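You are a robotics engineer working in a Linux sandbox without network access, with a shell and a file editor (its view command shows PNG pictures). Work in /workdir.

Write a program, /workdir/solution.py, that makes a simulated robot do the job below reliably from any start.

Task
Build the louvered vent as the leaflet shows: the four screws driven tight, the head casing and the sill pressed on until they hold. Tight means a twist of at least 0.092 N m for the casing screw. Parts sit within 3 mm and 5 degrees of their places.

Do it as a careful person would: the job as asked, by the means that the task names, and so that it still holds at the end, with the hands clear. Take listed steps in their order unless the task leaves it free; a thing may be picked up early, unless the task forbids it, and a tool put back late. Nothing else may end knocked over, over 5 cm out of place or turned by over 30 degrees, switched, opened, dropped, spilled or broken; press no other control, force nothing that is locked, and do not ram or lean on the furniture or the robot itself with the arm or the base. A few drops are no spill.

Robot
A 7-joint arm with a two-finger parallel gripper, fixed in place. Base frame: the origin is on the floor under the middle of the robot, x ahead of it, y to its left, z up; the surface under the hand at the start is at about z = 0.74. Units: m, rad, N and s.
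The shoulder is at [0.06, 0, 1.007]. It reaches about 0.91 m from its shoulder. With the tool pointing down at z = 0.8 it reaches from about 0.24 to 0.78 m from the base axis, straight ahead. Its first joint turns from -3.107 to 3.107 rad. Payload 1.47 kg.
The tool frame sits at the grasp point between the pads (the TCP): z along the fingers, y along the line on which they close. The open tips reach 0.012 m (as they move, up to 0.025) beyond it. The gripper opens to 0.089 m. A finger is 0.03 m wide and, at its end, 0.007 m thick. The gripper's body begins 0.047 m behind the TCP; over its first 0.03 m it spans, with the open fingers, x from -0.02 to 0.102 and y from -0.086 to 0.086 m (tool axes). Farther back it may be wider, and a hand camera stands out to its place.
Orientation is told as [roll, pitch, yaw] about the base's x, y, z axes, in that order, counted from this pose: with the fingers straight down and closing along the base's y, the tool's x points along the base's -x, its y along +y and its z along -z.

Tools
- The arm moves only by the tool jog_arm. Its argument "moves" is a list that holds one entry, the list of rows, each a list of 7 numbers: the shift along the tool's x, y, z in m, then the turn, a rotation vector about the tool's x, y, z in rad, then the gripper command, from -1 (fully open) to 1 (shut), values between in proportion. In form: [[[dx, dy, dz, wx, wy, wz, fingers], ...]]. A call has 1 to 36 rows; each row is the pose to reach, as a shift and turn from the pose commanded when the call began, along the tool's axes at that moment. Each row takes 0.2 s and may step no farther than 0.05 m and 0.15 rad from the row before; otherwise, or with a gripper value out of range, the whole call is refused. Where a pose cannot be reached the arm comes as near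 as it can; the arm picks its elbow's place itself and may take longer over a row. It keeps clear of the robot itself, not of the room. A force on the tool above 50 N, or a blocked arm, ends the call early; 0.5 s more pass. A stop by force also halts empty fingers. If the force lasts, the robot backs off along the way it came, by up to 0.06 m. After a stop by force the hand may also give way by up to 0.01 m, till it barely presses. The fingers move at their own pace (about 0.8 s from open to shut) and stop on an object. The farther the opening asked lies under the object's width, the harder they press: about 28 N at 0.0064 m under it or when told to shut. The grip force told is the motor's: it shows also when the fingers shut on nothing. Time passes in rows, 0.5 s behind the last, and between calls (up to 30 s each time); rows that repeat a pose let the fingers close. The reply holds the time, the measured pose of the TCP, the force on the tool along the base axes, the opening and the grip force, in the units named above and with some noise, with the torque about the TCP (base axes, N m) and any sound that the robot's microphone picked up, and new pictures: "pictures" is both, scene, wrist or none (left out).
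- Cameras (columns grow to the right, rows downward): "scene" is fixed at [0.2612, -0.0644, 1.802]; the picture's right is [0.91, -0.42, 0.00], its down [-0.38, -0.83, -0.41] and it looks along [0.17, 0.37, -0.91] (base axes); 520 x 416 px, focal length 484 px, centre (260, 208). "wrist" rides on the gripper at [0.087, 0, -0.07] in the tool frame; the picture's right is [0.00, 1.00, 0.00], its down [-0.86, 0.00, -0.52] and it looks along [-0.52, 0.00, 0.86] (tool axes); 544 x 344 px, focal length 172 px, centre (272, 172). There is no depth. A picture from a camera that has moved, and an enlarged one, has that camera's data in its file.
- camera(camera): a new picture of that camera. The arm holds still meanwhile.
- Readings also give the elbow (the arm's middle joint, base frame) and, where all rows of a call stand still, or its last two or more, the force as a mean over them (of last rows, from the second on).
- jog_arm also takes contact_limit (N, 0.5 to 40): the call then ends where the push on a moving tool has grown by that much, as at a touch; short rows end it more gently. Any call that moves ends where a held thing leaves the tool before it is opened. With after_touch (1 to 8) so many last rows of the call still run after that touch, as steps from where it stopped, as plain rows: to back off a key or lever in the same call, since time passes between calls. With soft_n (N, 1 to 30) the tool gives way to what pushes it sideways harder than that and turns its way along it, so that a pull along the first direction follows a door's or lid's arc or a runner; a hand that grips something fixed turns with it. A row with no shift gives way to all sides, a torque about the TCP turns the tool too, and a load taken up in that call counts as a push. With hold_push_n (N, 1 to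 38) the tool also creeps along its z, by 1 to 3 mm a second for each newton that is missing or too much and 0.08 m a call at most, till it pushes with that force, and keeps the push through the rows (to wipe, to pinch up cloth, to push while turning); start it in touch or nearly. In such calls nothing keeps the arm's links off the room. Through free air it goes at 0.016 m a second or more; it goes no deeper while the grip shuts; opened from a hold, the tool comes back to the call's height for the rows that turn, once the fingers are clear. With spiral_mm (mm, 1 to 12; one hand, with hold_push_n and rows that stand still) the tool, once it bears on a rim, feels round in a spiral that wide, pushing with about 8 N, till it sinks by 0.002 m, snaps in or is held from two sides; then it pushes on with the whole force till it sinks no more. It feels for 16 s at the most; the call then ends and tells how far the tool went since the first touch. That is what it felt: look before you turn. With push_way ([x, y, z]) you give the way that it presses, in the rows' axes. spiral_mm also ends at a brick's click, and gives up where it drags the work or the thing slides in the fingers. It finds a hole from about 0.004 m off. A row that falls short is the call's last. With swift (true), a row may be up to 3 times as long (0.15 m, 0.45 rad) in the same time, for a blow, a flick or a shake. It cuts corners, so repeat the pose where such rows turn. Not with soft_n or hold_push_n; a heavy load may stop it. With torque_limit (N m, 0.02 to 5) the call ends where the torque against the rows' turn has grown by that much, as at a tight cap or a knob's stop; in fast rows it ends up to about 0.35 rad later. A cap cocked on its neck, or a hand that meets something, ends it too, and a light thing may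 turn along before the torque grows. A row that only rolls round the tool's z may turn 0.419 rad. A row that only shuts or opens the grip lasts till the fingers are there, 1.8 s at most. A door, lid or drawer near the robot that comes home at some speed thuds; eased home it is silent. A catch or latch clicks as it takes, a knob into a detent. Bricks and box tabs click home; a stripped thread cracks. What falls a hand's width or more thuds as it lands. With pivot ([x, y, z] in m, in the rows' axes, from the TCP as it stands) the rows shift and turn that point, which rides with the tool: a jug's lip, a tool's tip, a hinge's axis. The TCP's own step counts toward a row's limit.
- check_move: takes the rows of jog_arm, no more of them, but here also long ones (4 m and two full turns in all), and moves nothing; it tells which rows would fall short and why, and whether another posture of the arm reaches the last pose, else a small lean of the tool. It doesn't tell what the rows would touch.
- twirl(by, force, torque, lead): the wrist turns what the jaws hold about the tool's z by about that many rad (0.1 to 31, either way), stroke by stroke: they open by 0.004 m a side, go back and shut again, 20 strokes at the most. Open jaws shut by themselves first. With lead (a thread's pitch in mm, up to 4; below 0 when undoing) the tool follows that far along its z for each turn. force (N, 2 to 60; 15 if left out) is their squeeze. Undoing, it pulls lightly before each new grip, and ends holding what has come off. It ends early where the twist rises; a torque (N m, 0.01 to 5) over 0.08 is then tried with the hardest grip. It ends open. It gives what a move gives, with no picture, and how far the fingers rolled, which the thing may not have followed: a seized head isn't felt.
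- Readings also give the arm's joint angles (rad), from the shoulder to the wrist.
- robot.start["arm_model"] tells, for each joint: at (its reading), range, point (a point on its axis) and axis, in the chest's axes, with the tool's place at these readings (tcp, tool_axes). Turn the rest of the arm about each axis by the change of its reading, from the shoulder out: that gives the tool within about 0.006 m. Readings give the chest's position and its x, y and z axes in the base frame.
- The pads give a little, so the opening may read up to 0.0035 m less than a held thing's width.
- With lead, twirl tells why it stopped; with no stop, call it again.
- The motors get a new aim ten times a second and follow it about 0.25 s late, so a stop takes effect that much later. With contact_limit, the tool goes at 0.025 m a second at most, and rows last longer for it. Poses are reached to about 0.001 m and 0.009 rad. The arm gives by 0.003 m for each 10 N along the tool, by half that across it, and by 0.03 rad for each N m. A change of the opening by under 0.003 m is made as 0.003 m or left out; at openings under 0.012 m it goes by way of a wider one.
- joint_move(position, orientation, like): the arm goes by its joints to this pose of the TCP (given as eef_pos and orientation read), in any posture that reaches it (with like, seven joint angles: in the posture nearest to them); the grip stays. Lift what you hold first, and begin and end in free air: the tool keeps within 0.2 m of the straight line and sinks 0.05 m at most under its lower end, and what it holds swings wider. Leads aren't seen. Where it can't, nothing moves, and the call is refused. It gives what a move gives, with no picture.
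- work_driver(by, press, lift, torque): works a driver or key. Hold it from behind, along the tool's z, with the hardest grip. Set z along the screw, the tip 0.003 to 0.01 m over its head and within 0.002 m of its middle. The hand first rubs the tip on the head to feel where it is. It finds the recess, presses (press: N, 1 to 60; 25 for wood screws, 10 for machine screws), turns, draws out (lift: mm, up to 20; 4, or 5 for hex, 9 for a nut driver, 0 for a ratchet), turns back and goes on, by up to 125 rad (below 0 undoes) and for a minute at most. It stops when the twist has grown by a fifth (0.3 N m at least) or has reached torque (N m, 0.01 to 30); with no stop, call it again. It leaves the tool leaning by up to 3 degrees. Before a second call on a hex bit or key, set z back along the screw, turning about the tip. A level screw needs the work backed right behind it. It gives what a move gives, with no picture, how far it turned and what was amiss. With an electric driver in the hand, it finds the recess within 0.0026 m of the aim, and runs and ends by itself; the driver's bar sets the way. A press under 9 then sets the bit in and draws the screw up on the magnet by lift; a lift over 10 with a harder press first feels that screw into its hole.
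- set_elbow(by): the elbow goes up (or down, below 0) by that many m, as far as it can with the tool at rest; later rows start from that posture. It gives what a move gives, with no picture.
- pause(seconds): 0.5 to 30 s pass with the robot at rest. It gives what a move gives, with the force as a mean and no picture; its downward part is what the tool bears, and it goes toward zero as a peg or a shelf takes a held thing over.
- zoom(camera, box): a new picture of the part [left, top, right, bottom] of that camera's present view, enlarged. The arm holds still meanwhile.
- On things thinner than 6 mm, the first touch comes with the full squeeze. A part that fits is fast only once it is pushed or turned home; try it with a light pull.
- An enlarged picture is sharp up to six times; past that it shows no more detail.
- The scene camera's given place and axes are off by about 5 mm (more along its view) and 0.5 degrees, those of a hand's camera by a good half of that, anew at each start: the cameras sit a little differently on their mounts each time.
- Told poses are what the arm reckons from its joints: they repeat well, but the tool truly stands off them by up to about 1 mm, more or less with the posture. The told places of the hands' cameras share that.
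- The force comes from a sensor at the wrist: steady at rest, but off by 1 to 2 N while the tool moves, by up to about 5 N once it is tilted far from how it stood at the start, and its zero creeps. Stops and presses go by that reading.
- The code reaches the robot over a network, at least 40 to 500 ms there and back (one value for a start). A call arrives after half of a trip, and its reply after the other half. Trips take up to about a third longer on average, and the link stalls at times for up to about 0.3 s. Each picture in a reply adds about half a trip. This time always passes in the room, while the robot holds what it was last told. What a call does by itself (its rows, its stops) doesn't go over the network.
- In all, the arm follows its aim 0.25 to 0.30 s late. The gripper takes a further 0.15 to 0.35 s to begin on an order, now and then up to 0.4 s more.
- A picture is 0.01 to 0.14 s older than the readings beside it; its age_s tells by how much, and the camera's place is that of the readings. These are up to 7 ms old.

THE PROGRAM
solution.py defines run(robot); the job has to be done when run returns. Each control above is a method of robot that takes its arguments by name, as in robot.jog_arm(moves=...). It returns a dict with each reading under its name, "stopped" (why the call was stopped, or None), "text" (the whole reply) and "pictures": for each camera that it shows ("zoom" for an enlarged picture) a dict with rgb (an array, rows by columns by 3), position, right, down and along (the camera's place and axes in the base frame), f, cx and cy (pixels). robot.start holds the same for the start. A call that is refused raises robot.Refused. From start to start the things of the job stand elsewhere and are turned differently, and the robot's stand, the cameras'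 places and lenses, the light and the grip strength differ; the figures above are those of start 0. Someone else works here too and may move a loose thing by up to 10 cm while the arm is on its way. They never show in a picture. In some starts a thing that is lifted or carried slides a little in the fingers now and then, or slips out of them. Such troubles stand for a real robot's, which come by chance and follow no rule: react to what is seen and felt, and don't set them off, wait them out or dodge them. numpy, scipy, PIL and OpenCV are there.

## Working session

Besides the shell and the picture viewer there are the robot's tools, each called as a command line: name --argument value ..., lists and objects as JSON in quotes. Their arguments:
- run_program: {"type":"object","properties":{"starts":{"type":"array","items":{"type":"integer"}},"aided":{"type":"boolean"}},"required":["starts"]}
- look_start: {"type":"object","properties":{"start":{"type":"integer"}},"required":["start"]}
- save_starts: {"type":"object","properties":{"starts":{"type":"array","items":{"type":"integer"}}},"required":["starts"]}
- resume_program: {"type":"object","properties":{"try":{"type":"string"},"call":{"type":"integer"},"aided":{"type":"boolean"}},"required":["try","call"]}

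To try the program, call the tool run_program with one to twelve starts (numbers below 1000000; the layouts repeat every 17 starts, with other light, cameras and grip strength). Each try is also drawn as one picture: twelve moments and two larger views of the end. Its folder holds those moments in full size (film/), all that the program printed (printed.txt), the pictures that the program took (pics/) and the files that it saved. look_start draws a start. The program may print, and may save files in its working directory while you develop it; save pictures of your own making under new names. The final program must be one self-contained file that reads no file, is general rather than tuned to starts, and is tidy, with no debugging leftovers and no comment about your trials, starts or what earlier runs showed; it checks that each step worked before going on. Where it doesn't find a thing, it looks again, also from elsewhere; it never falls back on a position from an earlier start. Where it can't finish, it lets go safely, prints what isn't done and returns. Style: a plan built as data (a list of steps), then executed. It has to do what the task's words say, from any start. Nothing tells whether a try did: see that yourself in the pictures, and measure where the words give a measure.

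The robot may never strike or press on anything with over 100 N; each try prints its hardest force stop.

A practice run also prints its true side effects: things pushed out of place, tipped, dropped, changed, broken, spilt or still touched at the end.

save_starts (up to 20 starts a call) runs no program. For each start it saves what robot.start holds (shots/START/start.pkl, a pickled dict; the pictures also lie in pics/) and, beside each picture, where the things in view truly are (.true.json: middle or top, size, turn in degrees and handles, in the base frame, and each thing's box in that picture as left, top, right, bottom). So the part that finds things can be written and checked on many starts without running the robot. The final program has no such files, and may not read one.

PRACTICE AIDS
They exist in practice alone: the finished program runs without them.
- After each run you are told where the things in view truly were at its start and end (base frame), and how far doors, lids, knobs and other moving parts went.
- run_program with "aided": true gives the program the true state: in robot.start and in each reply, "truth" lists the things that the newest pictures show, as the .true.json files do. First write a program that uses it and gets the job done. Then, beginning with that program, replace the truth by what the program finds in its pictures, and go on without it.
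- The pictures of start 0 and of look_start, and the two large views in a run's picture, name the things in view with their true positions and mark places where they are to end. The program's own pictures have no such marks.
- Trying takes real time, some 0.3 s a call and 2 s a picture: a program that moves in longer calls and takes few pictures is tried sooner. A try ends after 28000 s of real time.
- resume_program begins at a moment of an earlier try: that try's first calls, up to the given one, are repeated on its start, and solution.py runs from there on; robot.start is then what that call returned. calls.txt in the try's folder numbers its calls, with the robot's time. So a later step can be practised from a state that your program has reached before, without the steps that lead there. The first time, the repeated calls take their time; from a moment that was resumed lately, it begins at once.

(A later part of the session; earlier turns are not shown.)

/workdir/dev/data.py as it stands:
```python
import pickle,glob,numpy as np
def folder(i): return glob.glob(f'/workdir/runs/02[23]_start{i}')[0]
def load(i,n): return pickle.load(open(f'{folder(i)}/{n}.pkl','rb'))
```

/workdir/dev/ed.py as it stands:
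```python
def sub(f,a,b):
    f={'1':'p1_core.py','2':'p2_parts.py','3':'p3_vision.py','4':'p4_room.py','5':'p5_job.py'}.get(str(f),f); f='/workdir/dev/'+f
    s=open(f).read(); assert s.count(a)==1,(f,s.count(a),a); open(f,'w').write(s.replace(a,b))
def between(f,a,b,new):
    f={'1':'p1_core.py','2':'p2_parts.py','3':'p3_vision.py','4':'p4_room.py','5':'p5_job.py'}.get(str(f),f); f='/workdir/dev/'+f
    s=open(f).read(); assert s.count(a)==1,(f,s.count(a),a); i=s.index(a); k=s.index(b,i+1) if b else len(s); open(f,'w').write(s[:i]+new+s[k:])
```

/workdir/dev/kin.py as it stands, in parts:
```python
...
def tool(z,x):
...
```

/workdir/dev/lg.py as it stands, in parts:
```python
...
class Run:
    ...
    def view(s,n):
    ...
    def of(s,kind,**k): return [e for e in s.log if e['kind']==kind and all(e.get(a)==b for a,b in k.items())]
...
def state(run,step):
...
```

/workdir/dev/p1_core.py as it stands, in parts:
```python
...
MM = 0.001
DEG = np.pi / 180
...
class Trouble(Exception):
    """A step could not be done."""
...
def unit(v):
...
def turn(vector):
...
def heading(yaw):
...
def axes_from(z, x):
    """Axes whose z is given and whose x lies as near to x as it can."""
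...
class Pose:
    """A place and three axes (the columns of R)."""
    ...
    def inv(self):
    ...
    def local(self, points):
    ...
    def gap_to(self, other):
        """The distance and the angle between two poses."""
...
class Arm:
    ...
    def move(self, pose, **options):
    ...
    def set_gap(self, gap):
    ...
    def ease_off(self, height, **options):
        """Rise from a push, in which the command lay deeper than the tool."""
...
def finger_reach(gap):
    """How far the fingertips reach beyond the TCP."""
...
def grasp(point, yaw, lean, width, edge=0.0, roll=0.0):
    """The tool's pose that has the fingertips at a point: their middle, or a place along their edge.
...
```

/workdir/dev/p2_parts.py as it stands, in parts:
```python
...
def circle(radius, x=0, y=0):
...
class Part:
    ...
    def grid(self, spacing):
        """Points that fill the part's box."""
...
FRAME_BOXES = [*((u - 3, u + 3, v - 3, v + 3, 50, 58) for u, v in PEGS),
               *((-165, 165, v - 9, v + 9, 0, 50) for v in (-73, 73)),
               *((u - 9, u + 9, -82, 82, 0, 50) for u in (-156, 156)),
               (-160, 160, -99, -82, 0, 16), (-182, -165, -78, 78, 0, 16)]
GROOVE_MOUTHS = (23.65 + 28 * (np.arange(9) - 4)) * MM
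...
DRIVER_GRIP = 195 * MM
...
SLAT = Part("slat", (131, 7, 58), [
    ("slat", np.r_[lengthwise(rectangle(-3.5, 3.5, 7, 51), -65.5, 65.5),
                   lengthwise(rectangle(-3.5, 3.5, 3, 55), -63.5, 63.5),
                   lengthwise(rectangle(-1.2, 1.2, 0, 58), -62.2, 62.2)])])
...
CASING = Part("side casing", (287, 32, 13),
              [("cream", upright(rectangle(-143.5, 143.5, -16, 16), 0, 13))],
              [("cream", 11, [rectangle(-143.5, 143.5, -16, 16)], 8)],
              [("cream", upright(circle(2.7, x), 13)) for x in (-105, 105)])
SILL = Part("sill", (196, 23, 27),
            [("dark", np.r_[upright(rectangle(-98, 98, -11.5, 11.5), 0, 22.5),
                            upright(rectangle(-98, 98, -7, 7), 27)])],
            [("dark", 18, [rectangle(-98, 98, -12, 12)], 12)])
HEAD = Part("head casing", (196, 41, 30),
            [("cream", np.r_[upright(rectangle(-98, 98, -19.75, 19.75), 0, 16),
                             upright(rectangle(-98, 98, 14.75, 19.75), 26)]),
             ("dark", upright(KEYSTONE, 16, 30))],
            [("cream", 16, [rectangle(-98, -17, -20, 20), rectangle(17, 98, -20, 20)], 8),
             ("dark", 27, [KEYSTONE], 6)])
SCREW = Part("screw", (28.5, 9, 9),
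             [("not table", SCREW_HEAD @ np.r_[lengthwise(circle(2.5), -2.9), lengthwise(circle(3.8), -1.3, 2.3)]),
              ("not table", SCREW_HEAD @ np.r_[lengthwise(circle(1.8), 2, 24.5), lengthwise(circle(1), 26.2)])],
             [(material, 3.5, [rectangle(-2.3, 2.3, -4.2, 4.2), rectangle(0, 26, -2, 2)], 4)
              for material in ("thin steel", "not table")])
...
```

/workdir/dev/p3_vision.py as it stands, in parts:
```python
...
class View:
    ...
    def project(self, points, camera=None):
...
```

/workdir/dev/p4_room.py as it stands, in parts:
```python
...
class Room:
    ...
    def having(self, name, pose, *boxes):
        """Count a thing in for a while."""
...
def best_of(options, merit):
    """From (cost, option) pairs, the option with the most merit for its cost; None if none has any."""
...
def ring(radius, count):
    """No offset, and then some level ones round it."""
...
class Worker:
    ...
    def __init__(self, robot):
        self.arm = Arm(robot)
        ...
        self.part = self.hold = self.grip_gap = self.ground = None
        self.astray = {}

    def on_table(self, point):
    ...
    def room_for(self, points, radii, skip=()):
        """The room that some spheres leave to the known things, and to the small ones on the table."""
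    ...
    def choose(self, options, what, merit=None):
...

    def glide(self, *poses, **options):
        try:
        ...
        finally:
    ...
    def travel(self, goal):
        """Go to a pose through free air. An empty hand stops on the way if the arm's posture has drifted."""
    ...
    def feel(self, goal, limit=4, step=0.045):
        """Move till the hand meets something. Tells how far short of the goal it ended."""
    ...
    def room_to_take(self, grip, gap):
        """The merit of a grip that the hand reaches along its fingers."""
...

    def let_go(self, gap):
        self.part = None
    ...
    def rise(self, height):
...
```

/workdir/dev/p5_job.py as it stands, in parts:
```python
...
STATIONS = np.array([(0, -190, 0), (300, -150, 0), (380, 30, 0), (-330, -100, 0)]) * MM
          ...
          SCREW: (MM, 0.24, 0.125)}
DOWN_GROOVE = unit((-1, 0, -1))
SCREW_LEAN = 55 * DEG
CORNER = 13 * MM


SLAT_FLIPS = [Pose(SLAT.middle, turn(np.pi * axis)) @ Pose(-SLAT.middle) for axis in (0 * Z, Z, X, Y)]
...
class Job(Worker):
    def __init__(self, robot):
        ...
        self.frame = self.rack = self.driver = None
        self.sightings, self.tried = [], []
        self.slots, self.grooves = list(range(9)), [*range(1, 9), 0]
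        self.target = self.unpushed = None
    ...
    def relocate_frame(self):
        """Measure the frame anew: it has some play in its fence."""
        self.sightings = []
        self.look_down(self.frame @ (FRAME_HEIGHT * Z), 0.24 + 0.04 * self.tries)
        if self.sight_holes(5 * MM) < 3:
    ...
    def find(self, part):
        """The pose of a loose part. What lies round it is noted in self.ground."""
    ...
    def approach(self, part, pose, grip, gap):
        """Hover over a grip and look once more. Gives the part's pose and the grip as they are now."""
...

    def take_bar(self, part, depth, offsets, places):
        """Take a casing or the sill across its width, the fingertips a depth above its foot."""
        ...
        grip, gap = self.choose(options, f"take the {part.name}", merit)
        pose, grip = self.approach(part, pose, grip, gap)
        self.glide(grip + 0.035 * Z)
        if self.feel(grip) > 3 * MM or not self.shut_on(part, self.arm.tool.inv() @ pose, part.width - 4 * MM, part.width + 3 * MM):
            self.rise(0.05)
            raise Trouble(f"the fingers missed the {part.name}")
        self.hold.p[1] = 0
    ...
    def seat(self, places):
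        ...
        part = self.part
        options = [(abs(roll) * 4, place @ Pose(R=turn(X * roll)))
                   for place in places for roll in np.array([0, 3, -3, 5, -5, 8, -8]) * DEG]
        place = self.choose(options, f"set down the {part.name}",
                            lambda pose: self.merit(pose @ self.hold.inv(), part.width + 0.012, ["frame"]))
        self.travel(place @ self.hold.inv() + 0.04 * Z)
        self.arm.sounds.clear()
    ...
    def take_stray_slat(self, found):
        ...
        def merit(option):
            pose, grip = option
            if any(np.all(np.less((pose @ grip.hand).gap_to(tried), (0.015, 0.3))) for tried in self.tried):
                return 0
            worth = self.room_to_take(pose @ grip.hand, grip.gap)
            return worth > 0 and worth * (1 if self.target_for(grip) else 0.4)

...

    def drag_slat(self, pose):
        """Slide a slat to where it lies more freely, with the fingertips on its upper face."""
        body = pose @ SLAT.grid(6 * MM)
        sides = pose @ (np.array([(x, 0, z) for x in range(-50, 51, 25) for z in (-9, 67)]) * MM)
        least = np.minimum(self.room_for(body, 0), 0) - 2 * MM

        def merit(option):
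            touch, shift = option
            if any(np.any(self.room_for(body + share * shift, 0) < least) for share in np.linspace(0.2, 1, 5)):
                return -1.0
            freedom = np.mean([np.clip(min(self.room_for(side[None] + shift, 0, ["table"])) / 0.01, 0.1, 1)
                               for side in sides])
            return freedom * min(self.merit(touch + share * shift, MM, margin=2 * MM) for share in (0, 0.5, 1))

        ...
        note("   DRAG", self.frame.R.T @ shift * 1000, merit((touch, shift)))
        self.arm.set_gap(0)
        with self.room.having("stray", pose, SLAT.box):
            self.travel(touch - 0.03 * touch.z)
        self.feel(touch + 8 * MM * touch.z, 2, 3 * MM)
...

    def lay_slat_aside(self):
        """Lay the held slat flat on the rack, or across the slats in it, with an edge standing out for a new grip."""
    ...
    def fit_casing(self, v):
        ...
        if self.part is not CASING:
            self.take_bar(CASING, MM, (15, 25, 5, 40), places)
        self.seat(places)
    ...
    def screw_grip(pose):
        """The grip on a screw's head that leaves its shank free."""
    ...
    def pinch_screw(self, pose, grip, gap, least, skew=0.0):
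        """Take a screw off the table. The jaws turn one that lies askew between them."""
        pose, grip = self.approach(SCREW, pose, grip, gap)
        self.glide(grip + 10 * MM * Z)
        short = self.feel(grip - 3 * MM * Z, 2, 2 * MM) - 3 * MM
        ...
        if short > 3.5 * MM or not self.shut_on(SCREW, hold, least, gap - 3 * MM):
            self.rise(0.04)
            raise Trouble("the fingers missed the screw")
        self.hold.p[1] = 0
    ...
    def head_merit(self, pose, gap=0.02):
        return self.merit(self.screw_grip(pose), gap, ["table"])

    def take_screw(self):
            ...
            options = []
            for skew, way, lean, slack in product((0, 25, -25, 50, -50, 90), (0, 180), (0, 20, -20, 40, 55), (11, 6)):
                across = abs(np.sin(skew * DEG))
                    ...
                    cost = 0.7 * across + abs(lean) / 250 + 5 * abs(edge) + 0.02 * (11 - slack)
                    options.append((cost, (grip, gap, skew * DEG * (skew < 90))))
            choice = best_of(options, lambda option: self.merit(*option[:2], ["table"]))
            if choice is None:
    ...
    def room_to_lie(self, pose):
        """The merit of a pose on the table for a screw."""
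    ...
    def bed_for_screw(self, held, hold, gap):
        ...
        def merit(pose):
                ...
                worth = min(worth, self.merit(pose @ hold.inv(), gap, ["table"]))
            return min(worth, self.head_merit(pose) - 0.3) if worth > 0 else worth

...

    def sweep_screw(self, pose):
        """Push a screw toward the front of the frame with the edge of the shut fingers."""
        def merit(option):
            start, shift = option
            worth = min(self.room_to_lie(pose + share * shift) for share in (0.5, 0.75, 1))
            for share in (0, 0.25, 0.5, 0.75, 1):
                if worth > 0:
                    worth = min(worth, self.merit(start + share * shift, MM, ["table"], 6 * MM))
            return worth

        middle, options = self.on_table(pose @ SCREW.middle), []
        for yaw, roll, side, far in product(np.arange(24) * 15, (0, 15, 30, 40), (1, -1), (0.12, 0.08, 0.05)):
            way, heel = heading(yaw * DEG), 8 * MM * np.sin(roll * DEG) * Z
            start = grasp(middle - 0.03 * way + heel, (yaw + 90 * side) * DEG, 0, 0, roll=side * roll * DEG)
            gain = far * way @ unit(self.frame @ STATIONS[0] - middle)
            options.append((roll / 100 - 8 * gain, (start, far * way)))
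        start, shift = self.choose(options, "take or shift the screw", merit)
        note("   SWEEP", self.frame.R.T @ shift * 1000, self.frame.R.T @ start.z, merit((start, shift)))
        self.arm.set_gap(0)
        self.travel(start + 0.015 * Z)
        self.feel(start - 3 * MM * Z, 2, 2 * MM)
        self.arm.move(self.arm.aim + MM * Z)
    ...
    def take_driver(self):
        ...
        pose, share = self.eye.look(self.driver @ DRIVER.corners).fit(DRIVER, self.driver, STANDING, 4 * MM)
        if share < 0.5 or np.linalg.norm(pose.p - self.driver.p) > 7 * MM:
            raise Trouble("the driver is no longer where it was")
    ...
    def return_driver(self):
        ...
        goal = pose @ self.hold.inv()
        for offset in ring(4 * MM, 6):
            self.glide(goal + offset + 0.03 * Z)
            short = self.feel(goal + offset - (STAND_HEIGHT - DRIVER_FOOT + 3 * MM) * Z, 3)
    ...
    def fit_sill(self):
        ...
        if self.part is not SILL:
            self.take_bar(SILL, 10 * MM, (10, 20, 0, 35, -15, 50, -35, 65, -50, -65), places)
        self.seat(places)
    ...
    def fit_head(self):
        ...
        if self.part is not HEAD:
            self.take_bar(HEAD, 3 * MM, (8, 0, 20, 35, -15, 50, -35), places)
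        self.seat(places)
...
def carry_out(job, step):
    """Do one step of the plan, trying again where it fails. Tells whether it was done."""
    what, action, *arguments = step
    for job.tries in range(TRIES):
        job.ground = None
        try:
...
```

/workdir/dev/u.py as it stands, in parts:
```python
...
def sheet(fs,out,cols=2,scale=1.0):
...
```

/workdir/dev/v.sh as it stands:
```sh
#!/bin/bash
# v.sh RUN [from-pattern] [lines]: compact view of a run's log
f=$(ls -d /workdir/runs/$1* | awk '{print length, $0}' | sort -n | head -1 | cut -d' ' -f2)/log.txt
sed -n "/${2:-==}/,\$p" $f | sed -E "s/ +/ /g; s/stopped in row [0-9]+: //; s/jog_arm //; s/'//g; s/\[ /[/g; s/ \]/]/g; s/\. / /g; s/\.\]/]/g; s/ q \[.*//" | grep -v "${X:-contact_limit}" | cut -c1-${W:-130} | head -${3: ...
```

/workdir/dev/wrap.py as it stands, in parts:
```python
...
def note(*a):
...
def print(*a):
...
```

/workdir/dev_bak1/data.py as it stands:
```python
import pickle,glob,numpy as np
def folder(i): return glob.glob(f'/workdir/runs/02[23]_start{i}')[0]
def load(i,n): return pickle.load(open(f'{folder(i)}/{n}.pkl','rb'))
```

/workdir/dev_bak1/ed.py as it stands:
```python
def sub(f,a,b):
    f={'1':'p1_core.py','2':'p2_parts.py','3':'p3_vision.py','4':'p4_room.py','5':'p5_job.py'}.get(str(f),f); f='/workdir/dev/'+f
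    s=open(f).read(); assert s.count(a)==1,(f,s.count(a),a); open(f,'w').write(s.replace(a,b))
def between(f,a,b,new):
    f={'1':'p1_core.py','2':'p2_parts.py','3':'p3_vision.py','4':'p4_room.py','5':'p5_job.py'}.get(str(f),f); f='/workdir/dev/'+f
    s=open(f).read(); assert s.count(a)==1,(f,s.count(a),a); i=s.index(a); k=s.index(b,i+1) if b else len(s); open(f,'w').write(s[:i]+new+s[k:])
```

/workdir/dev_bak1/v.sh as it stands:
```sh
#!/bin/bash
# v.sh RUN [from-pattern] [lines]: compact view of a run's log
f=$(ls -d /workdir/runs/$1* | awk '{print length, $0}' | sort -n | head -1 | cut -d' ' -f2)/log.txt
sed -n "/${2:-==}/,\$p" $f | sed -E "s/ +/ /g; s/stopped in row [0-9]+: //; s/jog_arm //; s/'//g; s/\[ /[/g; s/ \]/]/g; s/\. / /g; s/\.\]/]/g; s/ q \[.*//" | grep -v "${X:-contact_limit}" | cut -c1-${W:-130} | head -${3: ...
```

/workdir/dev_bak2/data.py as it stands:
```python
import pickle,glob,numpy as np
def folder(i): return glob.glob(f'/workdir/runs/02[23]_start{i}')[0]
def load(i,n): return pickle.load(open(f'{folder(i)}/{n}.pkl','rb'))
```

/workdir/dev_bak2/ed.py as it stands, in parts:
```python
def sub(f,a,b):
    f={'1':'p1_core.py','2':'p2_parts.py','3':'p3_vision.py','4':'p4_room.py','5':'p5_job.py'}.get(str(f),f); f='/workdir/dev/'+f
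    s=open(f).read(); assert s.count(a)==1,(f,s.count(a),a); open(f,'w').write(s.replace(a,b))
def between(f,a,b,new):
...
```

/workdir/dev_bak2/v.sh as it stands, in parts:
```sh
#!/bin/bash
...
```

View /workdir/pics/a.png

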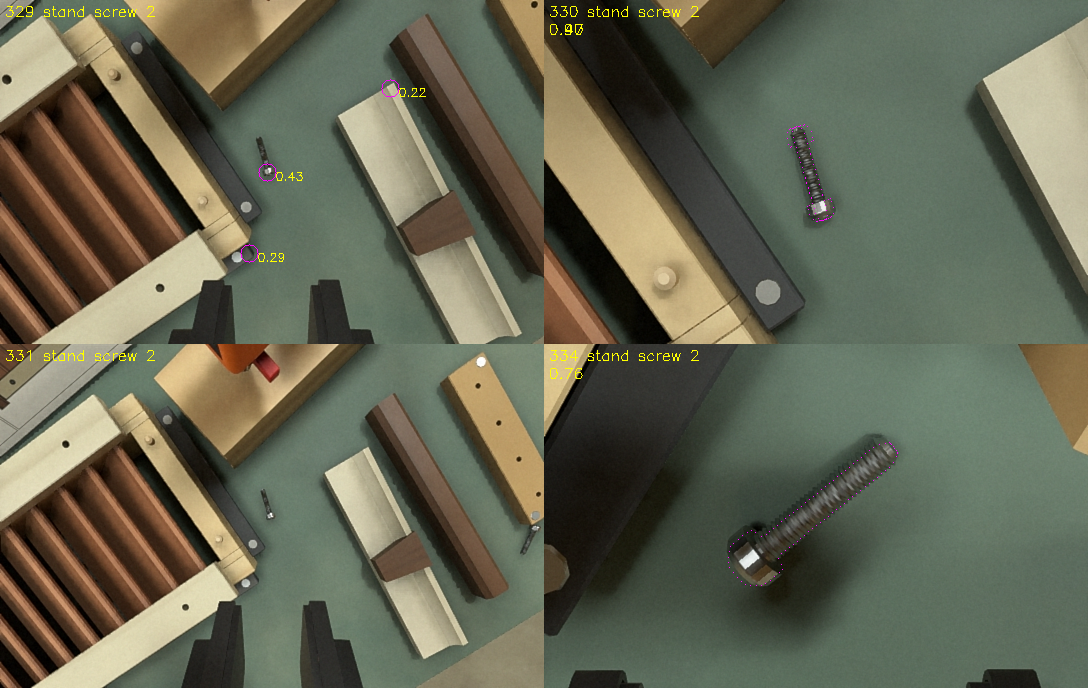

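```bash
cd /workdir/dev && X=zzz W=230 ./v.sh 055_start12 "^.334. " 5;  X=zzz W=230 ./v.sh 055_start12 "^.346. " 4; X=zzz W=230 ./v.sh 055_start12 "^.384. " 6; cat > t48.py <<'E'
exec(open('/workdir/dev/off.py').read())
r=Run('055_start12'); j=state('055_start12','@338')
for n in (334,346,384):
    v=r.view(n); tool=v.told@j.eye.mount.inv(); print(n,j.frame.local(tool.p)*1000,np.round(j.frame.R.T@tool.R,2).T.tolist())
    hand=r.views[n]['hand']; print('gap',np.linalg.norm(hand[0][0]-hand[1][0])*1000)
print([ (t['name'],j.frame.local(t['centre'])*1000,t['size']) for t in r.views[329]['truth'] if 'slat' not in t['name']])
E
python3 t48.py; grep -n "33[4-7]" ../runs/055_start12/calls.txt | head -5 | cut -c1-200
```

```text
[334] fit screw share 0.76 at [200 -53.4 0] d [0 0.1 0] [0 0 -0]
[336] {contact_limit: 2} stop: touch [] F [0.0, 0.4, -0.6] M [-0.2, -0.16, -0.01] gap 0.0347 z 0.7738
[336] feel short 12.1 tcp [208.6 -52.6 34.1]
[338] PRINT stand screw 2: the fingers missed the screw
[341] search thin steel [(0.45, 199, -53), (0.30, 154, -94), (0.24, 208, -24)]
[346] fit screw share 0.76 at [200.3 -53.4 0] d [0 -0.2 0] [0 0 -0.2]
[348] {contact_limit: 2} stop: touch [] F [0.8, -0.7, 0.1] M [-0.21, -0.12, 0.02] gap 0.0347 z 0.7705
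[348] feel short 8.9 tcp [209.4 -52.8 30.8]
[350] PRINT stand screw 2: the fingers missed the screw
[384] fit screw share 0.86 at [199.6 -53.6 0] d [-0.3 0.3 0] [0 0 0.1]
[386] {contact_limit: 2} stop: touch [] F [-1.4, 1.2, 0.6] M [-0.19, -0.17, -0.07] gap 0.0347 z 0.7684
[386] feel short 3.6 tcp [206.8 -43.5 28.7]
[388] {} stop: the held thing left the tool; the commanded pose is now the measured one [] F [-0.7, 1.0, 1.7] M [-0.17, -0.14, -0.06] gap 0.0 z 0.7733
[389] shut screw False 34.7 tool z [32 13 -94]
[390] PRINT stand screw 2: the fingers missed the screw
334 [208.7 -52.9  69.9] [[-0.54, 0.84, -0.0], [0.84, 0.54, 0.0], [0.0, -0.0, -1.0]]
gap 34.70000000000009
346 [208.8 -52.8  70.5] [[-0.54, 0.84, 0.0], [0.84, 0.54, 0.0], [-0.0, 0.0, -1.0]]
gap 34.699999999999996
384 [206.9 -44.   72.9] [[0.87, 0.36, 0.34], [0.38, -0.92, 0.0], [0.32, 0.13, -0.94]]
gap 34.699999999999996
163:163 334.7 s jog_arm
164:164 335.8 s jog_arm
165:165 337.9 s jog_arm
334:334 672.2 s zoom
335:335 673.5 s jog_armTraceback (most recent call last):
  File "/workdir/dev/t48.py", line 6, in <module>
    print([ (t['name'],j.frame.local(t['centre'])*1000,t['size']) for t in r.views[329]['truth'] if 'slat' not in t['name']])
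                                                       ~^^^^^^^^
KeyError: 'size'
```

```bash
cd /workdir/dev && cat > t49.py <<'E'
exec(open('/workdir/dev/off.py').read())
r=Run('055_start12'); j=state('055_start12','@338')
print({t['name'] for n in r.views for t in r.views[n]['truth'] or []})
def box(v,im,b,col,S):
    c=np.array([(x,y,z) for x in b[0:2] for y in b[2:4] for z in b[4:6]])*MM
    for i in range(8):
        for k in (1,2,4):
            if not i&k:
                pts=np.linspace(c[i],c[i|k],60); pts=j.frame@pts; pts=pts[v.camera.local(pts)[:,2]>0.03]
                for q in v.project(pts): cv2.circle(im,tuple(np.int32((q+0.5)*S)),0,col,-1)
ims=[]
ns=[330,334,384]+[e['n'] for e in r.of('fit',part='side casing')][2:3]
for n in ns:
    v=r.view(n); im=cv2.resize((255*(v.rgb/255.)**0.6).astype(np.uint8),None,fx=1,fy=1)
    for b in FRAME_BOXES[-2:]: box(v,im,(*b[:5],10),(255,0,255),1)
    ims.append(im)
sheet(ims,'/workdir/pics/a.png',2,1.3)
E
python3 t49.py
```

```text
{'tool block', 'vent leaflet', 'side casing', 'cross screwdriver', 'vent frame', 'dark sill', 'louver slat', 'way bar (green end pushed in: it drives in; red: o', 'casing screw', 'electric cross screwdriver', 'head casing'}
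```

View /workdir/pics/a.png

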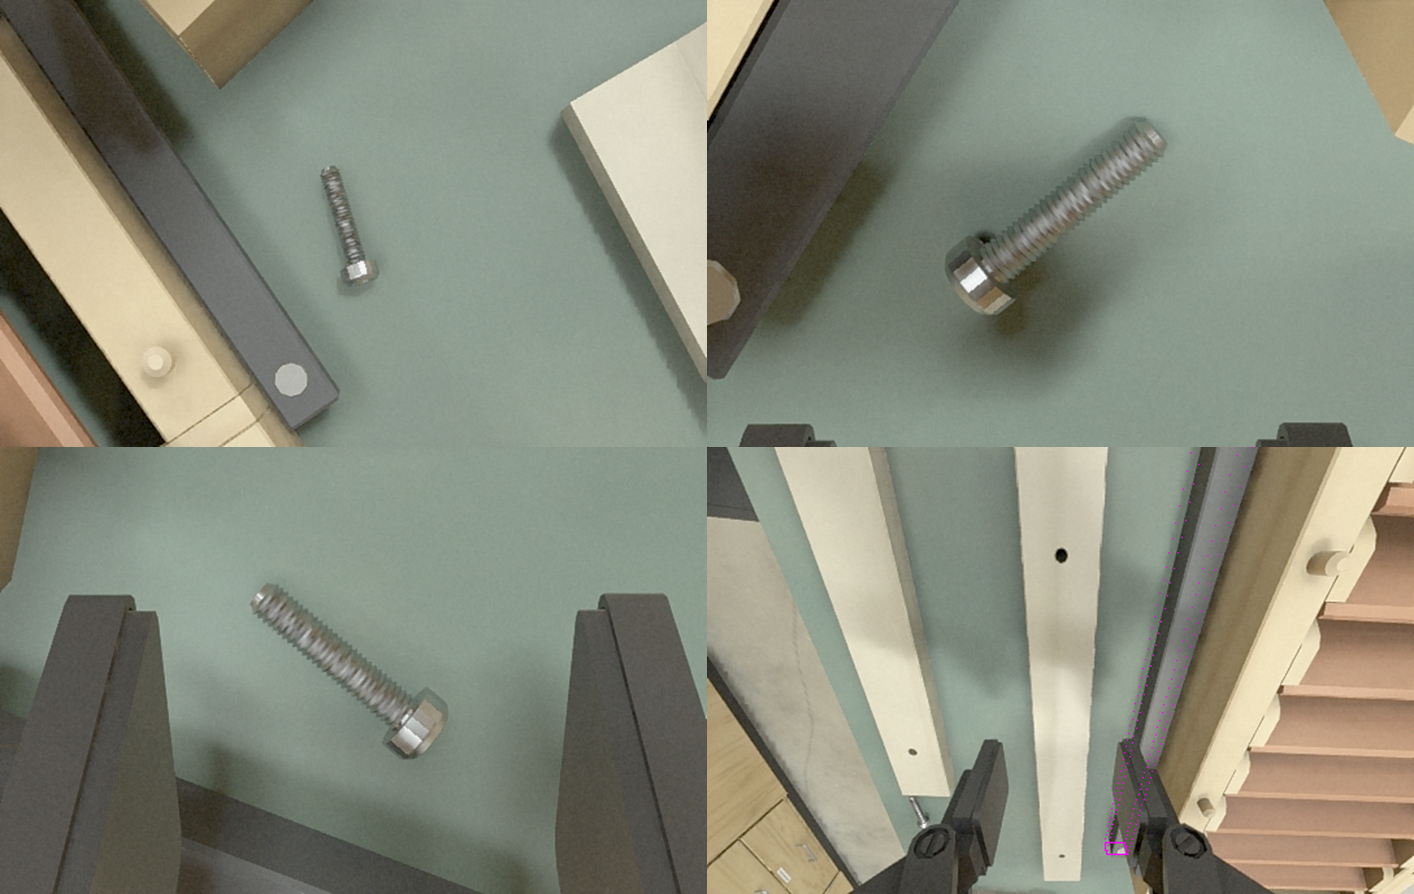

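```bash
cd /workdir/dev && sed -i 's/for b in FRAME_BOXES\[-2:\]: box(v,im,(\*b\[:5\],10),(255,0,255),1)/for b in [(165,182,-78,78,0,10),(-160,160,-99,-82,0,10),(-160,160,82,99,0,10)]: box(v,im,b,(255,0,255),1)/; s/^ns=.*/ns=[330,334]+[e["n"] for e in r.of("fit",part="side casing")][2:3]+[e["n"] for e in r.of("view",step="find the frame")][:1]/' t49.py && python3 t49.py >/dev/null
```

```text
(no output)
```

View /workdir/pics/a.png

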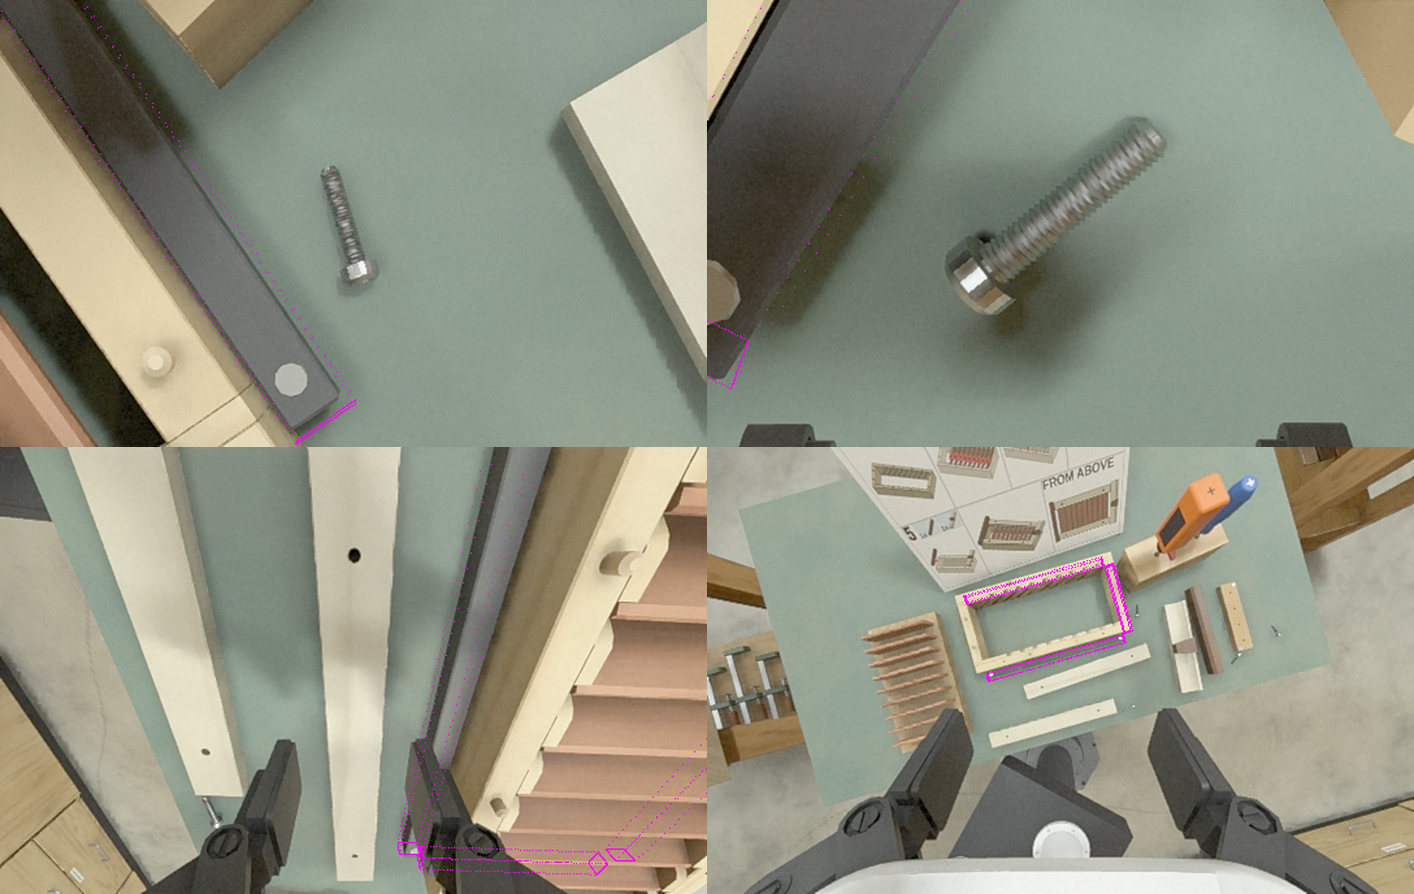

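```bash
cd /workdir/dev && X=zzz W=200 ./v.sh 055_start2 "== stand screw 1" 22; echo; X=zzz W=170 ./v.sh 055_start4 "== put the driver back" 30; grep -E "SWEEP" ../runs/055*/log.txt
```

```text
[278] == stand screw 1 t 492.2
[280] search thin steel [(0.55, 319, -179), (0.49, 199, -110), (0.37, 136, -157), (0.28, 319, -210)]
[281] search thin steel [(0.47, 200, -111), (0.34, 136, -157), (0.24, 215, -85), (0.21, 258, -134)]
[282] search thin steel [(0.53, 319, -179), (0.28, 319, -210), (0.19, 396, -187), (0.18, 354, -170)]
[283] search thin steel [(0.47, 465, 39), (0.27, 439, 21), (0.23, 423, -43), (0.19, 395, 29)]
[285] search thin steel [(0.53, 319, -179), (0.28, 319, -210), (0.20, 256, -133)]
[286] fit screw share 1.00 at [318.3 -179.1 0] d [-0 -0.5 0] [0 0 2.6]
[286] fit screw share 0.53 at [318.8 -202.1 0] d [0.1 -0.5 0] [0 0 2.3]
[291] UNWIND [0.7 0.6 -0.8 1.7 0.5 1 2.1] [0.1 0.4 -0 1.7 0 1 2.4] took 1.8000000000000114
[293] fit screw share 0.64 at [317.9 -178.3 0] d [-0.8 -0.3 0] [0 0 0]
[295] {contact_limit: 2} stop: touch [] F [0.3, 0.2, 1.1] M [-0.04, 0.08, -0.01] gap 0.02 z 0.7653
[295] feel short 4.0 tcp [318.1 -178.1 26]
[297] shut screw True 8.8 tool z [-0 0 -100]
[298] TRUTH shut screw d(tool) [0.8 -0.6 1.5] tilt 84 exp 0 dyaw 21 gap 8.8
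[302] TRUTH refit screw d(tool) [0.4 0.4 1.3] tilt 84 exp 0 dyaw 22 gap 8.8
[303] {contact_limit: 2.5} stop: touch [] F [0.8, 0.5, 0.6] M [-0.08, 0.12, 0.0] gap 0.0088 z 0.7663
[303] feel short 3.6 tcp [318.2 -179.1 27]
[307] UNWIND [-0.6 -0.1 0.7 2.3 0.1 0.6 -0.1] [0 -0.1 0 2.3 0 0.5 -0] took 1.6999999999999318
[309] search thin steel [(0.51, 319, -180), (0.29, 303, -154), (0.21, 231, -221)]
[310] fit screw share 1.00 at [318.4 -179.1 0] d [1 0.1 0] [0 0 0.6]
[310] fit screw share 0.47 at [306.3 -159.4 0] d [-1 -0.4 0] [0 0 0.8]
[314] fit screw share 0.97 at [318.6 -179.9 0] d [-0.8 0.3 0] [0 0 -0.4]

[556] == put the driver back t 1014.3
[558] TRUTH refit driver d(tool) [-30 -0.6 -32.2] tilt 0 exp 1 dyaw 0 gap 42.0
[560] {contact_limit: 3} stop: touch [] F [0.3, -1.7, -3.8] M [0.09, -0.34, 0.16] gap 0.042 z 0.9949
[560] feel short 56.0 tcp [251.1 50.3 255.6]
[560] return 0.055964514025378574
[563] {contact_limit: 3} stop: touch [] F [-0.4, -1.8, -3.7] M [0.11, -0.1, 0.13] gap 0.042 z 0.9948
[563] feel short 55.9 tcp [254.2 53.3 255.5]
[563] return 0.055865202683356825
[566] {contact_limit: 3} stop: touch [] F [-0.5, -2.5, -3.9] M [-0.02, -0.19, 0.16] gap 0.042 z 0.9948
[566] feel short 55.9 tcp [249.8 54.3 255.5]
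[566] return 0.05586521320562702
[569] {contact_limit: 3} stop: touch [] F [-0.9, -1.9, -3.5] M [0.1, -0.11, 0.16] gap 0.042 z 1.0047
[569] feel short 65.8 tcp [247.5 51.9 265.4]
[569] return 0.0657651904642656
[572] {contact_limit: 3} stop: touch [] F [-0.7, -2.0, -3.6] M [0.12, -0.13, 0.17] gap 0.042 z 1.0047
[572] feel short 65.8 tcp [248.1 47.2 265.4]
[572] return 0.06576467842970295
[575] {contact_limit: 3} stop: touch [] F [-0.6, -1.7, -3.2] M [0.11, -0.08, 0.13] gap 0.042 z 1.0047
[575] feel short 65.8 tcp [252.5 46.6 265.4]
[575] return 0.06576505869731415
[578] {contact_limit: 3} stop: touch [] F [-0.4, -1.6, -5.0] M [0.08, -0.15, 0.14] gap 0.042 z 0.9992
[578] feel short 60.3 tcp [254.6 49.6 259.9]
[578] return 0.06026508580631503
[579] PRINT put the driver back: the driver does not go into its stand
[582] TRUTH refit driver d(tool) [-30.3 -0.6 -32.4] tilt 1 exp 0 dyaw 0 gap 42.0
[584] {contact_limit: 3} stop: touch [] F [-0.1, -2.4, -4.1] M [0.09, -0.17, 0.16] gap 0.042 z 0.9407
[584] feel short 1.8 tcp [251.4 50.8 201.4]
[584] return 0.0017650373719357018
[586] == set the sill on t 1068.9
[588] search dark [(0.61, 353, -109), (0.50, 357, -143)]
../runs/055_start4/log.txt:[409]    SWEEP [   0.9 -120.     0. ] [-0.   0.6 -0.8] 0.30512490533439934
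../runs/055_start4/log.txt:[419]    SWEEP [  0.6 -80.    0. ] [-0.   0.5 -0.9] 0.789932981233633
```

```bash
cd /workdir/dev && X=zzz W=200 ./v.sh 055_start2 "^.314. " 24; python3 lg.py 2 055_start2 309 311 314 323
```

```text
[314] fit screw share 0.97 at [318.6 -179.9 0] d [-0.8 0.3 0] [0 0 -0.4]
[316] {contact_limit: 2} stop: touch [] F [1.2, 0.4, 1.0] M [-0.04, 0.2, 0.01] gap 0.02 z 0.7654
[316] feel short 4.1 tcp [318.8 -180.6 26.1]
[319] shut screw False 20.0 tool z [0 -0 -100]
[320] PRINT stand screw 1: the fingers missed the screw
[323] search thin steel [(0.43, 246, -170), (0.20, 228, -216), (0.20, 255, -131)]
[324] fit screw share 0.90 at [246.9 -170.2 0] d [-0.4 -0.5 0] [0 0 2]
[324] fit screw share 0.41 at [226.6 -159.1 0] d [0.3 -0.4 0] [0 0 2.4]
[328] fit screw share 0.59 at [247 -169.9 0] d [0 -0.3 0] [0 0 -0.2]
[330] {contact_limit: 2} stop: touch [] F [1.4, 0.7, -0.3] M [0.0, 0.17, 0.21] gap 0.02 z 0.7671
[330] feel short 4.5 tcp [256 -175.3 27.8]
[332] shut screw True 8.8 tool z [-71 40 -58]
[333] TRUTH shut screw d(tool) [-0.4 -0.4 1.1] tilt 84 exp 0 dyaw 18 gap 8.8
[337] TRUTH refit screw d(tool) [-0.2 -0.3 2.4] tilt 1 exp 85 dyaw -16 gap 8.8
[339] feel short 0.3 tcp [-85.1 65 95.2]
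[343] fit screw head share 1.00 at [-104.6 74 63] d [-0.2 -0.1 0] [0 0 0]
[343] == stand screw 2 t 595.3
[345] search thin steel [(0.55, 136, -158), (0.47, 200, -111), (0.30, 64, -93)]
[346] fit screw share 1.00 at [200 -110.5 0] d [0.4 0.3 0] [0 0 -0]
[346] fit screw share 0.52 at [211.4 -90.4 0] d [-0.4 -0.2 0] [0 0 -0.6]
[350] fit screw share 0.71 at [199.2 -111 0] d [-0.8 0.5 0] [0 0 -0.5]
[352] {contact_limit: 2} stop: touch [] F [0.8, 0.5, 0.5] M [-0.08, 0.14, 0.05] gap 0.0281 z 0.769
[352] feel short 4.6 tcp [197.6 -109.2 29.7]
[354] shut screw True 9.6 tool z [-28 -20 -94]
```

View /workdir/pics/a.png

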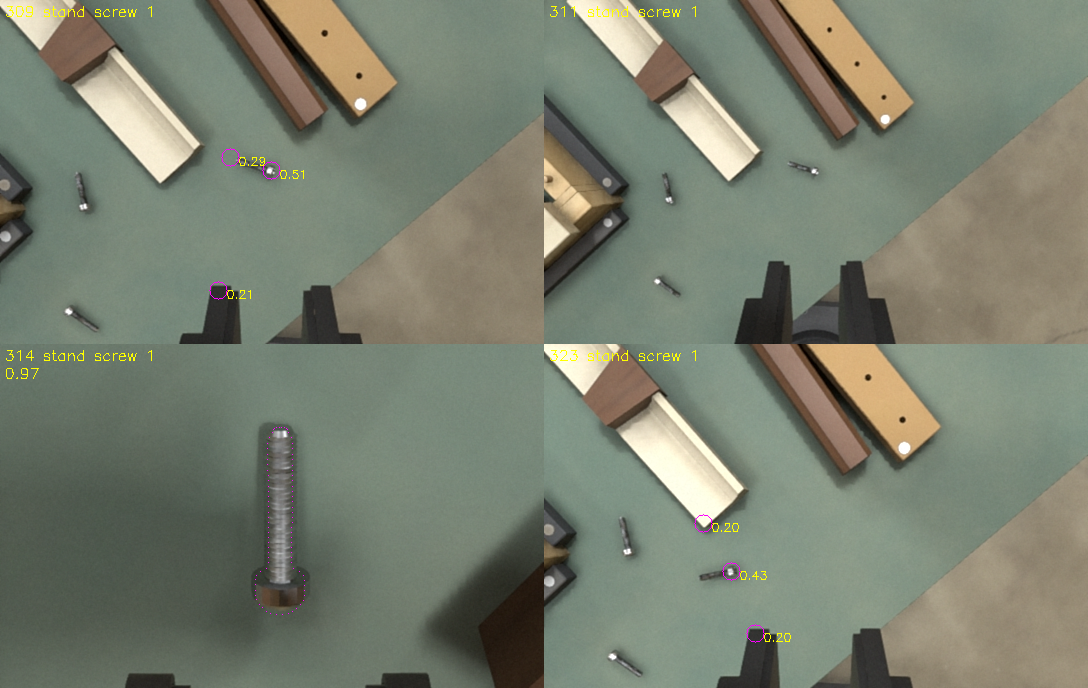

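```bash
cd /workdir/dev && python3 sl.py 053; python3 sl.py 055; grep -h "slipped" ../runs/0[2-4]*/log.txt ../runs/05[0-2]*/log.txt 2>/dev/null | sed 's/.*PRINT//; s/[0-9]//g' | sort | uniq -c; python3 sl.py 03 2>/dev/null | grep -v carries | grep -E "casing|sill|driver" | cut -c1-110 | head -20
```

```text
_start1 14 carries
    [51] slat [1.4 0.6 5.5] tilt 45/45 dyaw -0 gap 7.0>6.6
    [110] slat [ 1.4 -0.4  4.5] tilt 45/45 dyaw -0 gap 7.0>6.6
    [212] PRINT slat 9: the slat slipped out of the fingers
    [236] slat [-0.7  0.5  0.1] tilt 89/90 dyaw 29 gap 58.1>58.1
    [302] slat [-0.2 -0.7  1. ] tilt 90/90 dyaw 28 gap 58.1>58.1
    [331] slat [-0.9 -0.1  0.3] tilt 90/90 dyaw -8 gap 58.1>58.1
    [400] slat [-0.1 -0.3 -0.2] tilt 90/90 dyaw -26 gap 58.1>58.1
    [427] slat [ 0.5 -0.8 -0.6] tilt 91/90 dyaw 27 gap 58.1>58.1
_start2 26 carries
_start5 22 carries
    [231] side casing [ 0.3 -0.6  3.1] tilt 1/0 dyaw -0 gap 32.0>32.0
_start7 10 carries
    [94] slat [ 1.3 -0.6  5.3] tilt 45/45 dyaw 0 gap 7.3>6.7
    [112] slat [1.2 0.4 3.6] tilt 45/45 dyaw 0 gap 6.7>6.7
    [208] slat [2.1 0.1 4.2] tilt 45/45 dyaw 0 gap 7.3>6.7
_start8 20 carries
    [425] driver [ 0.1 -0.2 -0.3] tilt 0/0 dyaw 2 gap 43.7>42.8
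_start9 24 carries
start12 16 carries
start13 10 carries
start14 9 carries
start15 10 carries
_start2 20 carries
_start4 21 carries
    [543] driver [-0.1  0.4 -2.1] tilt 3/0 dyaw 0 gap 42.0>42.0
    [558] driver [-1.8 -1.1  2.2] tilt 0/1 dyaw 0 gap 42.0>42.0
     21  slat : the slat slipped out of the fingers
      2  stand screw : the screw slipped out of the fingers
```

```bash
cd /workdir/dev && cat > e_.py <<'E'
from ed import *
sub(2,"""               (-160, 160, -99, -82, 0, 16), (-182, -165, -78, 78, 0, 16)]""",
"""               *((-160, 160, v - 9, v + 9, 0, 12) for v in (-90, 90)),
               *((u - 9, u + 9, -78, 78, 0, 12) for u in (-173, 173))]""")
sub(5,"""        if share < 0.5 or np.linalg.norm(pose.p - self.driver.p) > 7 * MM:""",
"""        if share < 0.5 or np.linalg.norm(pose @ (DRIVER_GRIP * Z) - middle) > 7 * MM:""")
sub(5,"""        for offset in ring(4 * MM, 6):
            self.glide(goal + offset + 0.03 * Z)""","""        for offset in ring((2.5 + 2.5 * (self.tries % 3)) * MM, 6 + 4 * (self.tries % 3)):
            self.glide(goal + offset + 0.03 * Z)""")
# the tried list
sub(4,"""        self.astray = {}
""","""        self.astray, self.tried = {}, []
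""")
sub(5,"        self.sightings, self.tried = [], []\n","        self.sightings = []\n")
sub(4,"""    def glide(self, *poses, **options):""",'''    def untried(self, grip):
        """Whether a grip is unlike those that have failed in this step."""
        return not any(np.all(np.less(grip.gap_to(tried), (0.012, 0.3))) for tried in self.tried)

    def glide(self, *poses, **options):''')
sub(5,"""            if any(np.all(np.less((pose @ grip.hand).gap_to(tried), (0.015, 0.3))) for tried in self.tried):
                return 0
            worth = self.room_to_take(pose @ grip.hand, grip.gap)
""","""            worth = self.untried(pose @ grip.hand) and self.room_to_take(pose @ grip.hand, grip.gap)
""")
sub(5,"""    what, action, *arguments = step
""","""    what, action, *arguments = step
    job.tried.clear()
""")
# dragging, for slats and bars alike
between(5,"    def drag_slat(self, pose):","    def lay_slat_aside(self):",'''    def drag_slat(self, pose):
        """Slide a slat to where it lies more freely."""
        sides = pose @ (np.array([(x, 0, z) for x in range(-50, 51, 25) for z in (-9, 67)]) * MM)

        def freedom(shift):
            return np.mean([np.clip(min(self.room_for(side[None] + shift, 0, ["table"])) / 0.01, 0.1, 1)
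                            for side in sides])

        shifts = [(0.1 * (0.3 - back), pose @ (SLAT.middle + SLAT.half * (Y - back * way)), far * pose.R @ way)
                  for way, far, back in product((X, -X, Z, -Z), (0.03, 0.055, 0.085), (0, 0.3))]
        self.drag(SLAT, pose, pose.y, shifts, freedom)

''')
sub(4,"""    def let_go(self, gap):""",'''    def drag(self, part, pose, normal, shifts, freedom):
        """Slide a part with the fingertips on its upper face, to where it has more freedom.

        shifts: (cost, point of the touch, shift) to choose from.
        """
        body, down = pose @ part.grid(6 * MM), -unit(normal + Z)
        least = np.minimum(self.room_for(body, 0), 0) - 2 * MM

        def merit(option):
            touch, shift = option
            if any(np.any(self.room_for(body + share * shift, 0) < least) for share in np.linspace(0.2, 1, 5)):
                return -1.0
            worth = min(self.merit(touch + share * shift, MM, margin=2 * MM) for share in (0, 0.5, 1))
            return worth > 0 and worth * freedom(shift)

        options = []
        for (cost, point, shift), turned in product(shifts, np.arange(4) * np.pi / 2):
            touch = Pose(point - (finger_reach(0) + 3 * MM) * down, axes_from(down, heading(pose.yaw + turned)))
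            options.append((cost + np.linalg.norm(shift) + 0.05 * abs(np.sin(turned)), (touch, shift)))
        touch, shift = self.choose(options, f"take or shift the {part.name}", merit)
        note("   DRAG", self.frame.R.T @ shift * 1000, merit((touch, shift)))
        self.arm.set_gap(0)
        with self.room.having("stray", pose, part.box):
            self.travel(touch - 0.03 * touch.z)
        self.feel(touch + 8 * MM * touch.z, 2, 3 * MM)
        self.arm.move(self.arm.aim + shift, step=4 * MM, hold_push_n=4, push_way=(touch.R.T @ -normal).tolist())
        self.arm.ease_off(0.04)
        self.astray[part] = self.on_table(pose @ part.middle + shift)

    def let_go(self, gap):''')
between(5,"    def take_bar(self, part, depth, offsets, places):","        pose, grip = self.approach(part, pose, grip, gap)",'''    def best_seat(self, part, hold, places):
        """The best of some poses for a held part, which may be rolled a little for the arm's sake; or None."""
        options = [(abs(roll) * 4, place @ Pose(R=turn(X * roll)))
                   for place in places for roll in np.array([0, 3, -3, 5, -5, 8, -8]) * DEG]
        return best_of(options, lambda pose: self.merit(pose @ hold.inv(), part.width + 0.012, ["frame"]))

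    def bar_grip(self, part, pose, places):
        """The best grip and opening for taking a casing or the sill across its width, or None."""
        def merit(option):
            worth = self.untried(option[0]) and self.merit(*option, ["table"])
            seat = worth > 0 and self.best_seat(part, option[0].inv() @ pose, places)
            return worth * (0.5 + 0.5 * self.merit(seat @ pose.inv() @ option[0], option[1], ["frame"])) if seat else 0

        (depth, offsets), options = BAR_GRIPS[part], []
        for (rank, offset), side, lean, slack in product(enumerate(offsets), (1, -1), (0, 0.3), (0.016, 0.008)):
            grip = grasp(pose @ (side * offset * MM, 0, depth + lean * CORNER), pose.yaw + (side < 0) * np.pi,
                         lean, part.width)
            options.append((0.1 * rank + lean + 20 * (0.016 - slack), (grip, part.width + slack)))
        return best_of(options, merit)

    def take_bar(self, part, places):
        """Take a casing or the sill; one that leaves the fingers no room is first slid aside."""
        for _ in range(3):
            pose = self.find(part)
            choice = self.bar_grip(part, pose, places)
            if choice:
                return self.pinch_bar(part, pose, *choice)
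            shifts = [(0, pose @ (part.height * Z), far * pose.R @ way)
                      for way, far in product((Y, -Y, X, -X), (0.02, 0.035, 0.06))]
            self.drag(part, pose, Z, shifts, lambda shift: 1 if self.bar_grip(part, pose + shift, places) else 0.1)
        raise Trouble(f"the {part.name} does not come to lie where it can be taken")

    def pinch_bar(self, part, pose, grip, gap):
''')
sub(5,"""            self.rise(0.05)
            raise Trouble(f"the fingers missed the {part.name}")""","""            self.tried.append(grip)
            self.rise(0.05)
            raise Trouble(f"the fingers missed the {part.name}")""")
between(5,"        options = [(abs(roll) * 4, place @ Pose(R=turn(X * roll)))\n                   for place in places for roll in np.array([0, 3, -3, 5, -5, 8, -8]) * DEG]\n        place = self.choose","        self.travel(place @ self.hold.inv() + 0.04 * Z)",'''        place = self.best_seat(part, self.hold, places)
        if place is None:
            raise Trouble(f"no way to set down the {part.name}")
''')
sub(5,"self.take_bar(CASING, MM, (15, 25, 5, 40), places)","self.take_bar(CASING, places)")
sub(5,"self.take_bar(SILL, 10 * MM, (10, 20, 0, 35, -15, 50, -35, 65, -50, -65), places)","self.take_bar(SILL, places)")
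sub(5,"self.take_bar(HEAD, 3 * MM, (8, 0, 20, 35, -15, 50, -35), places)","self.take_bar(HEAD, places)")
sub(5,"DOWN_GROOVE = unit((-1, 0, -1))\n","""# For each bar: how high above its foot the fingertips stay, and the places along it (mm) to take it, the best first.
BAR_GRIPS = {CASING: (MM, (15, 25, 5, 40)), SILL: (10 * MM, (10, 20, 0, 35, -15, 50, -35, 65, -50, -65)),
             HEAD: (3 * MM, (8, 0, 20, 35, -15, 50, -35))}
DOWN_GROOVE = unit((-1, 0, -1))
""")
# screws
sub(5,"""            self.rise(0.04)
            raise Trouble("the fingers missed the screw")""","""            self.tried.append(grip)
            self.rise(0.04)
            raise Trouble("the fingers missed the screw")""")
sub(5,"""        return self.merit(self.screw_grip(pose), gap, ["table"])""","""        return self.untried(self.screw_grip(pose)) and self.merit(self.screw_grip(pose), gap, ["table"])""")
sub(5,"product((0, 25, -25, 50, -50, 90), (0, 180), (0, 20, -20, 40, 55), (11, 6))","product((0, 25, -25), (0, 180), (0, 20, -20, 40, 55), (11, 6))")
sub(5,"(grip, gap, skew * DEG * (skew < 90))","(grip, gap, skew * DEG)")
sub(5,"""            choice = best_of(options, lambda option: self.merit(*option[:2], ["table"]))""",
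"""            choice = best_of(options, lambda option: self.untried(option[0]) and self.merit(*option[:2], ["table"]))""")
sub(5,"min(worth, self.head_merit(pose) - 0.3) if worth > 0 else worth","min(worth, 2 * self.head_merit(pose) - 1.1) if worth > 0 else worth")
between(5,"    def sweep_screw(self, pose):","        start, shift = self.choose(options, \"take or shift the screw\"",'''    def sweep_screw(self, pose):
        """Push a screw toward the front of the frame with an edge of the shut fingers."""
        def merit(option):
            start, shift = option
            worth = self.untried(start) and self.room_to_lie(pose + shift)
            for share in np.linspace(0, 1, 7):
                if worth > 0:
                    worth = min(worth, self.merit(start + share * shift, MM, ["table"], 6 * MM))
            return worth

        middle, options = self.on_table(pose @ SCREW.middle), []
        for swing, side, tilt, aside in product(range(24), range(4), np.array([0, 15, 30, 40]) * DEG, (0, 0.6, -0.6)):
            way, (ahead, across) = heading(self.frame.yaw + swing * 15 * DEG), np.roll(FINGERTIPS, side)
            back = ((middle - pose @ SCREW.corners) @ way).max() + 4 * MM + SCREW.height * np.tan(tilt)
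            R = turn(np.cross(Z, way) * tilt) @ axes_from(-Z, turn(Z * side * np.pi / 2) @ way)
            edge = ahead * (way * np.cos(tilt) - Z * np.sin(tilt)) + finger_reach(0) * R[:, 2]
            start = Pose(middle - back * way + aside * across * np.cross(Z, way) - edge, R)
            for far in (0.12, 0.08, 0.05):
                gain = far * way @ unit(self.frame @ STATIONS[0] - middle)
                options.append((tilt / 2 + abs(aside) / 2 + 40 * ahead - 8 * gain, (start, far * way)))
''')
sub(5,"""        self.arm.set_gap(0)
        self.travel(start + 0.015 * Z)
""","""        self.tried.append(start)
        self.arm.set_gap(0)
        self.travel(start + 0.015 * Z)
""")
sub(5,"CORNER = 13 * MM\n","CORNER = 13 * MM\nFINGERTIPS = (15 * MM, 7 * MM)\n")
sub(5,"        pose, grip = self.approach(SCREW, pose, grip, gap)\n","        note('   PINCH', gap, skew / DEG, np.degrees(np.arccos(-grip.z[2])))\n        pose, grip = self.approach(SCREW, pose, grip, gap)\n")
E
python3 e_.py && for a in "055_start15:near side casing" "055_start13:near side casing" "055_start14:far side casing" "055_start12:stand screw 2" "055_start2:drive screw 1"; do python3 mk.py "from=$a"; done; python3 mk.py "from=055_start15:near side casing"
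```

```text
resume /workdir/runs/055_start15 call 256
resume /workdir/runs/055_start13 call 244
resume /workdir/runs/055_start14 call 232
resume /workdir/runs/055_start12 call 325
resume /workdir/runs/055_start2 call 499
resume /workdir/runs/055_start15 call 256
```

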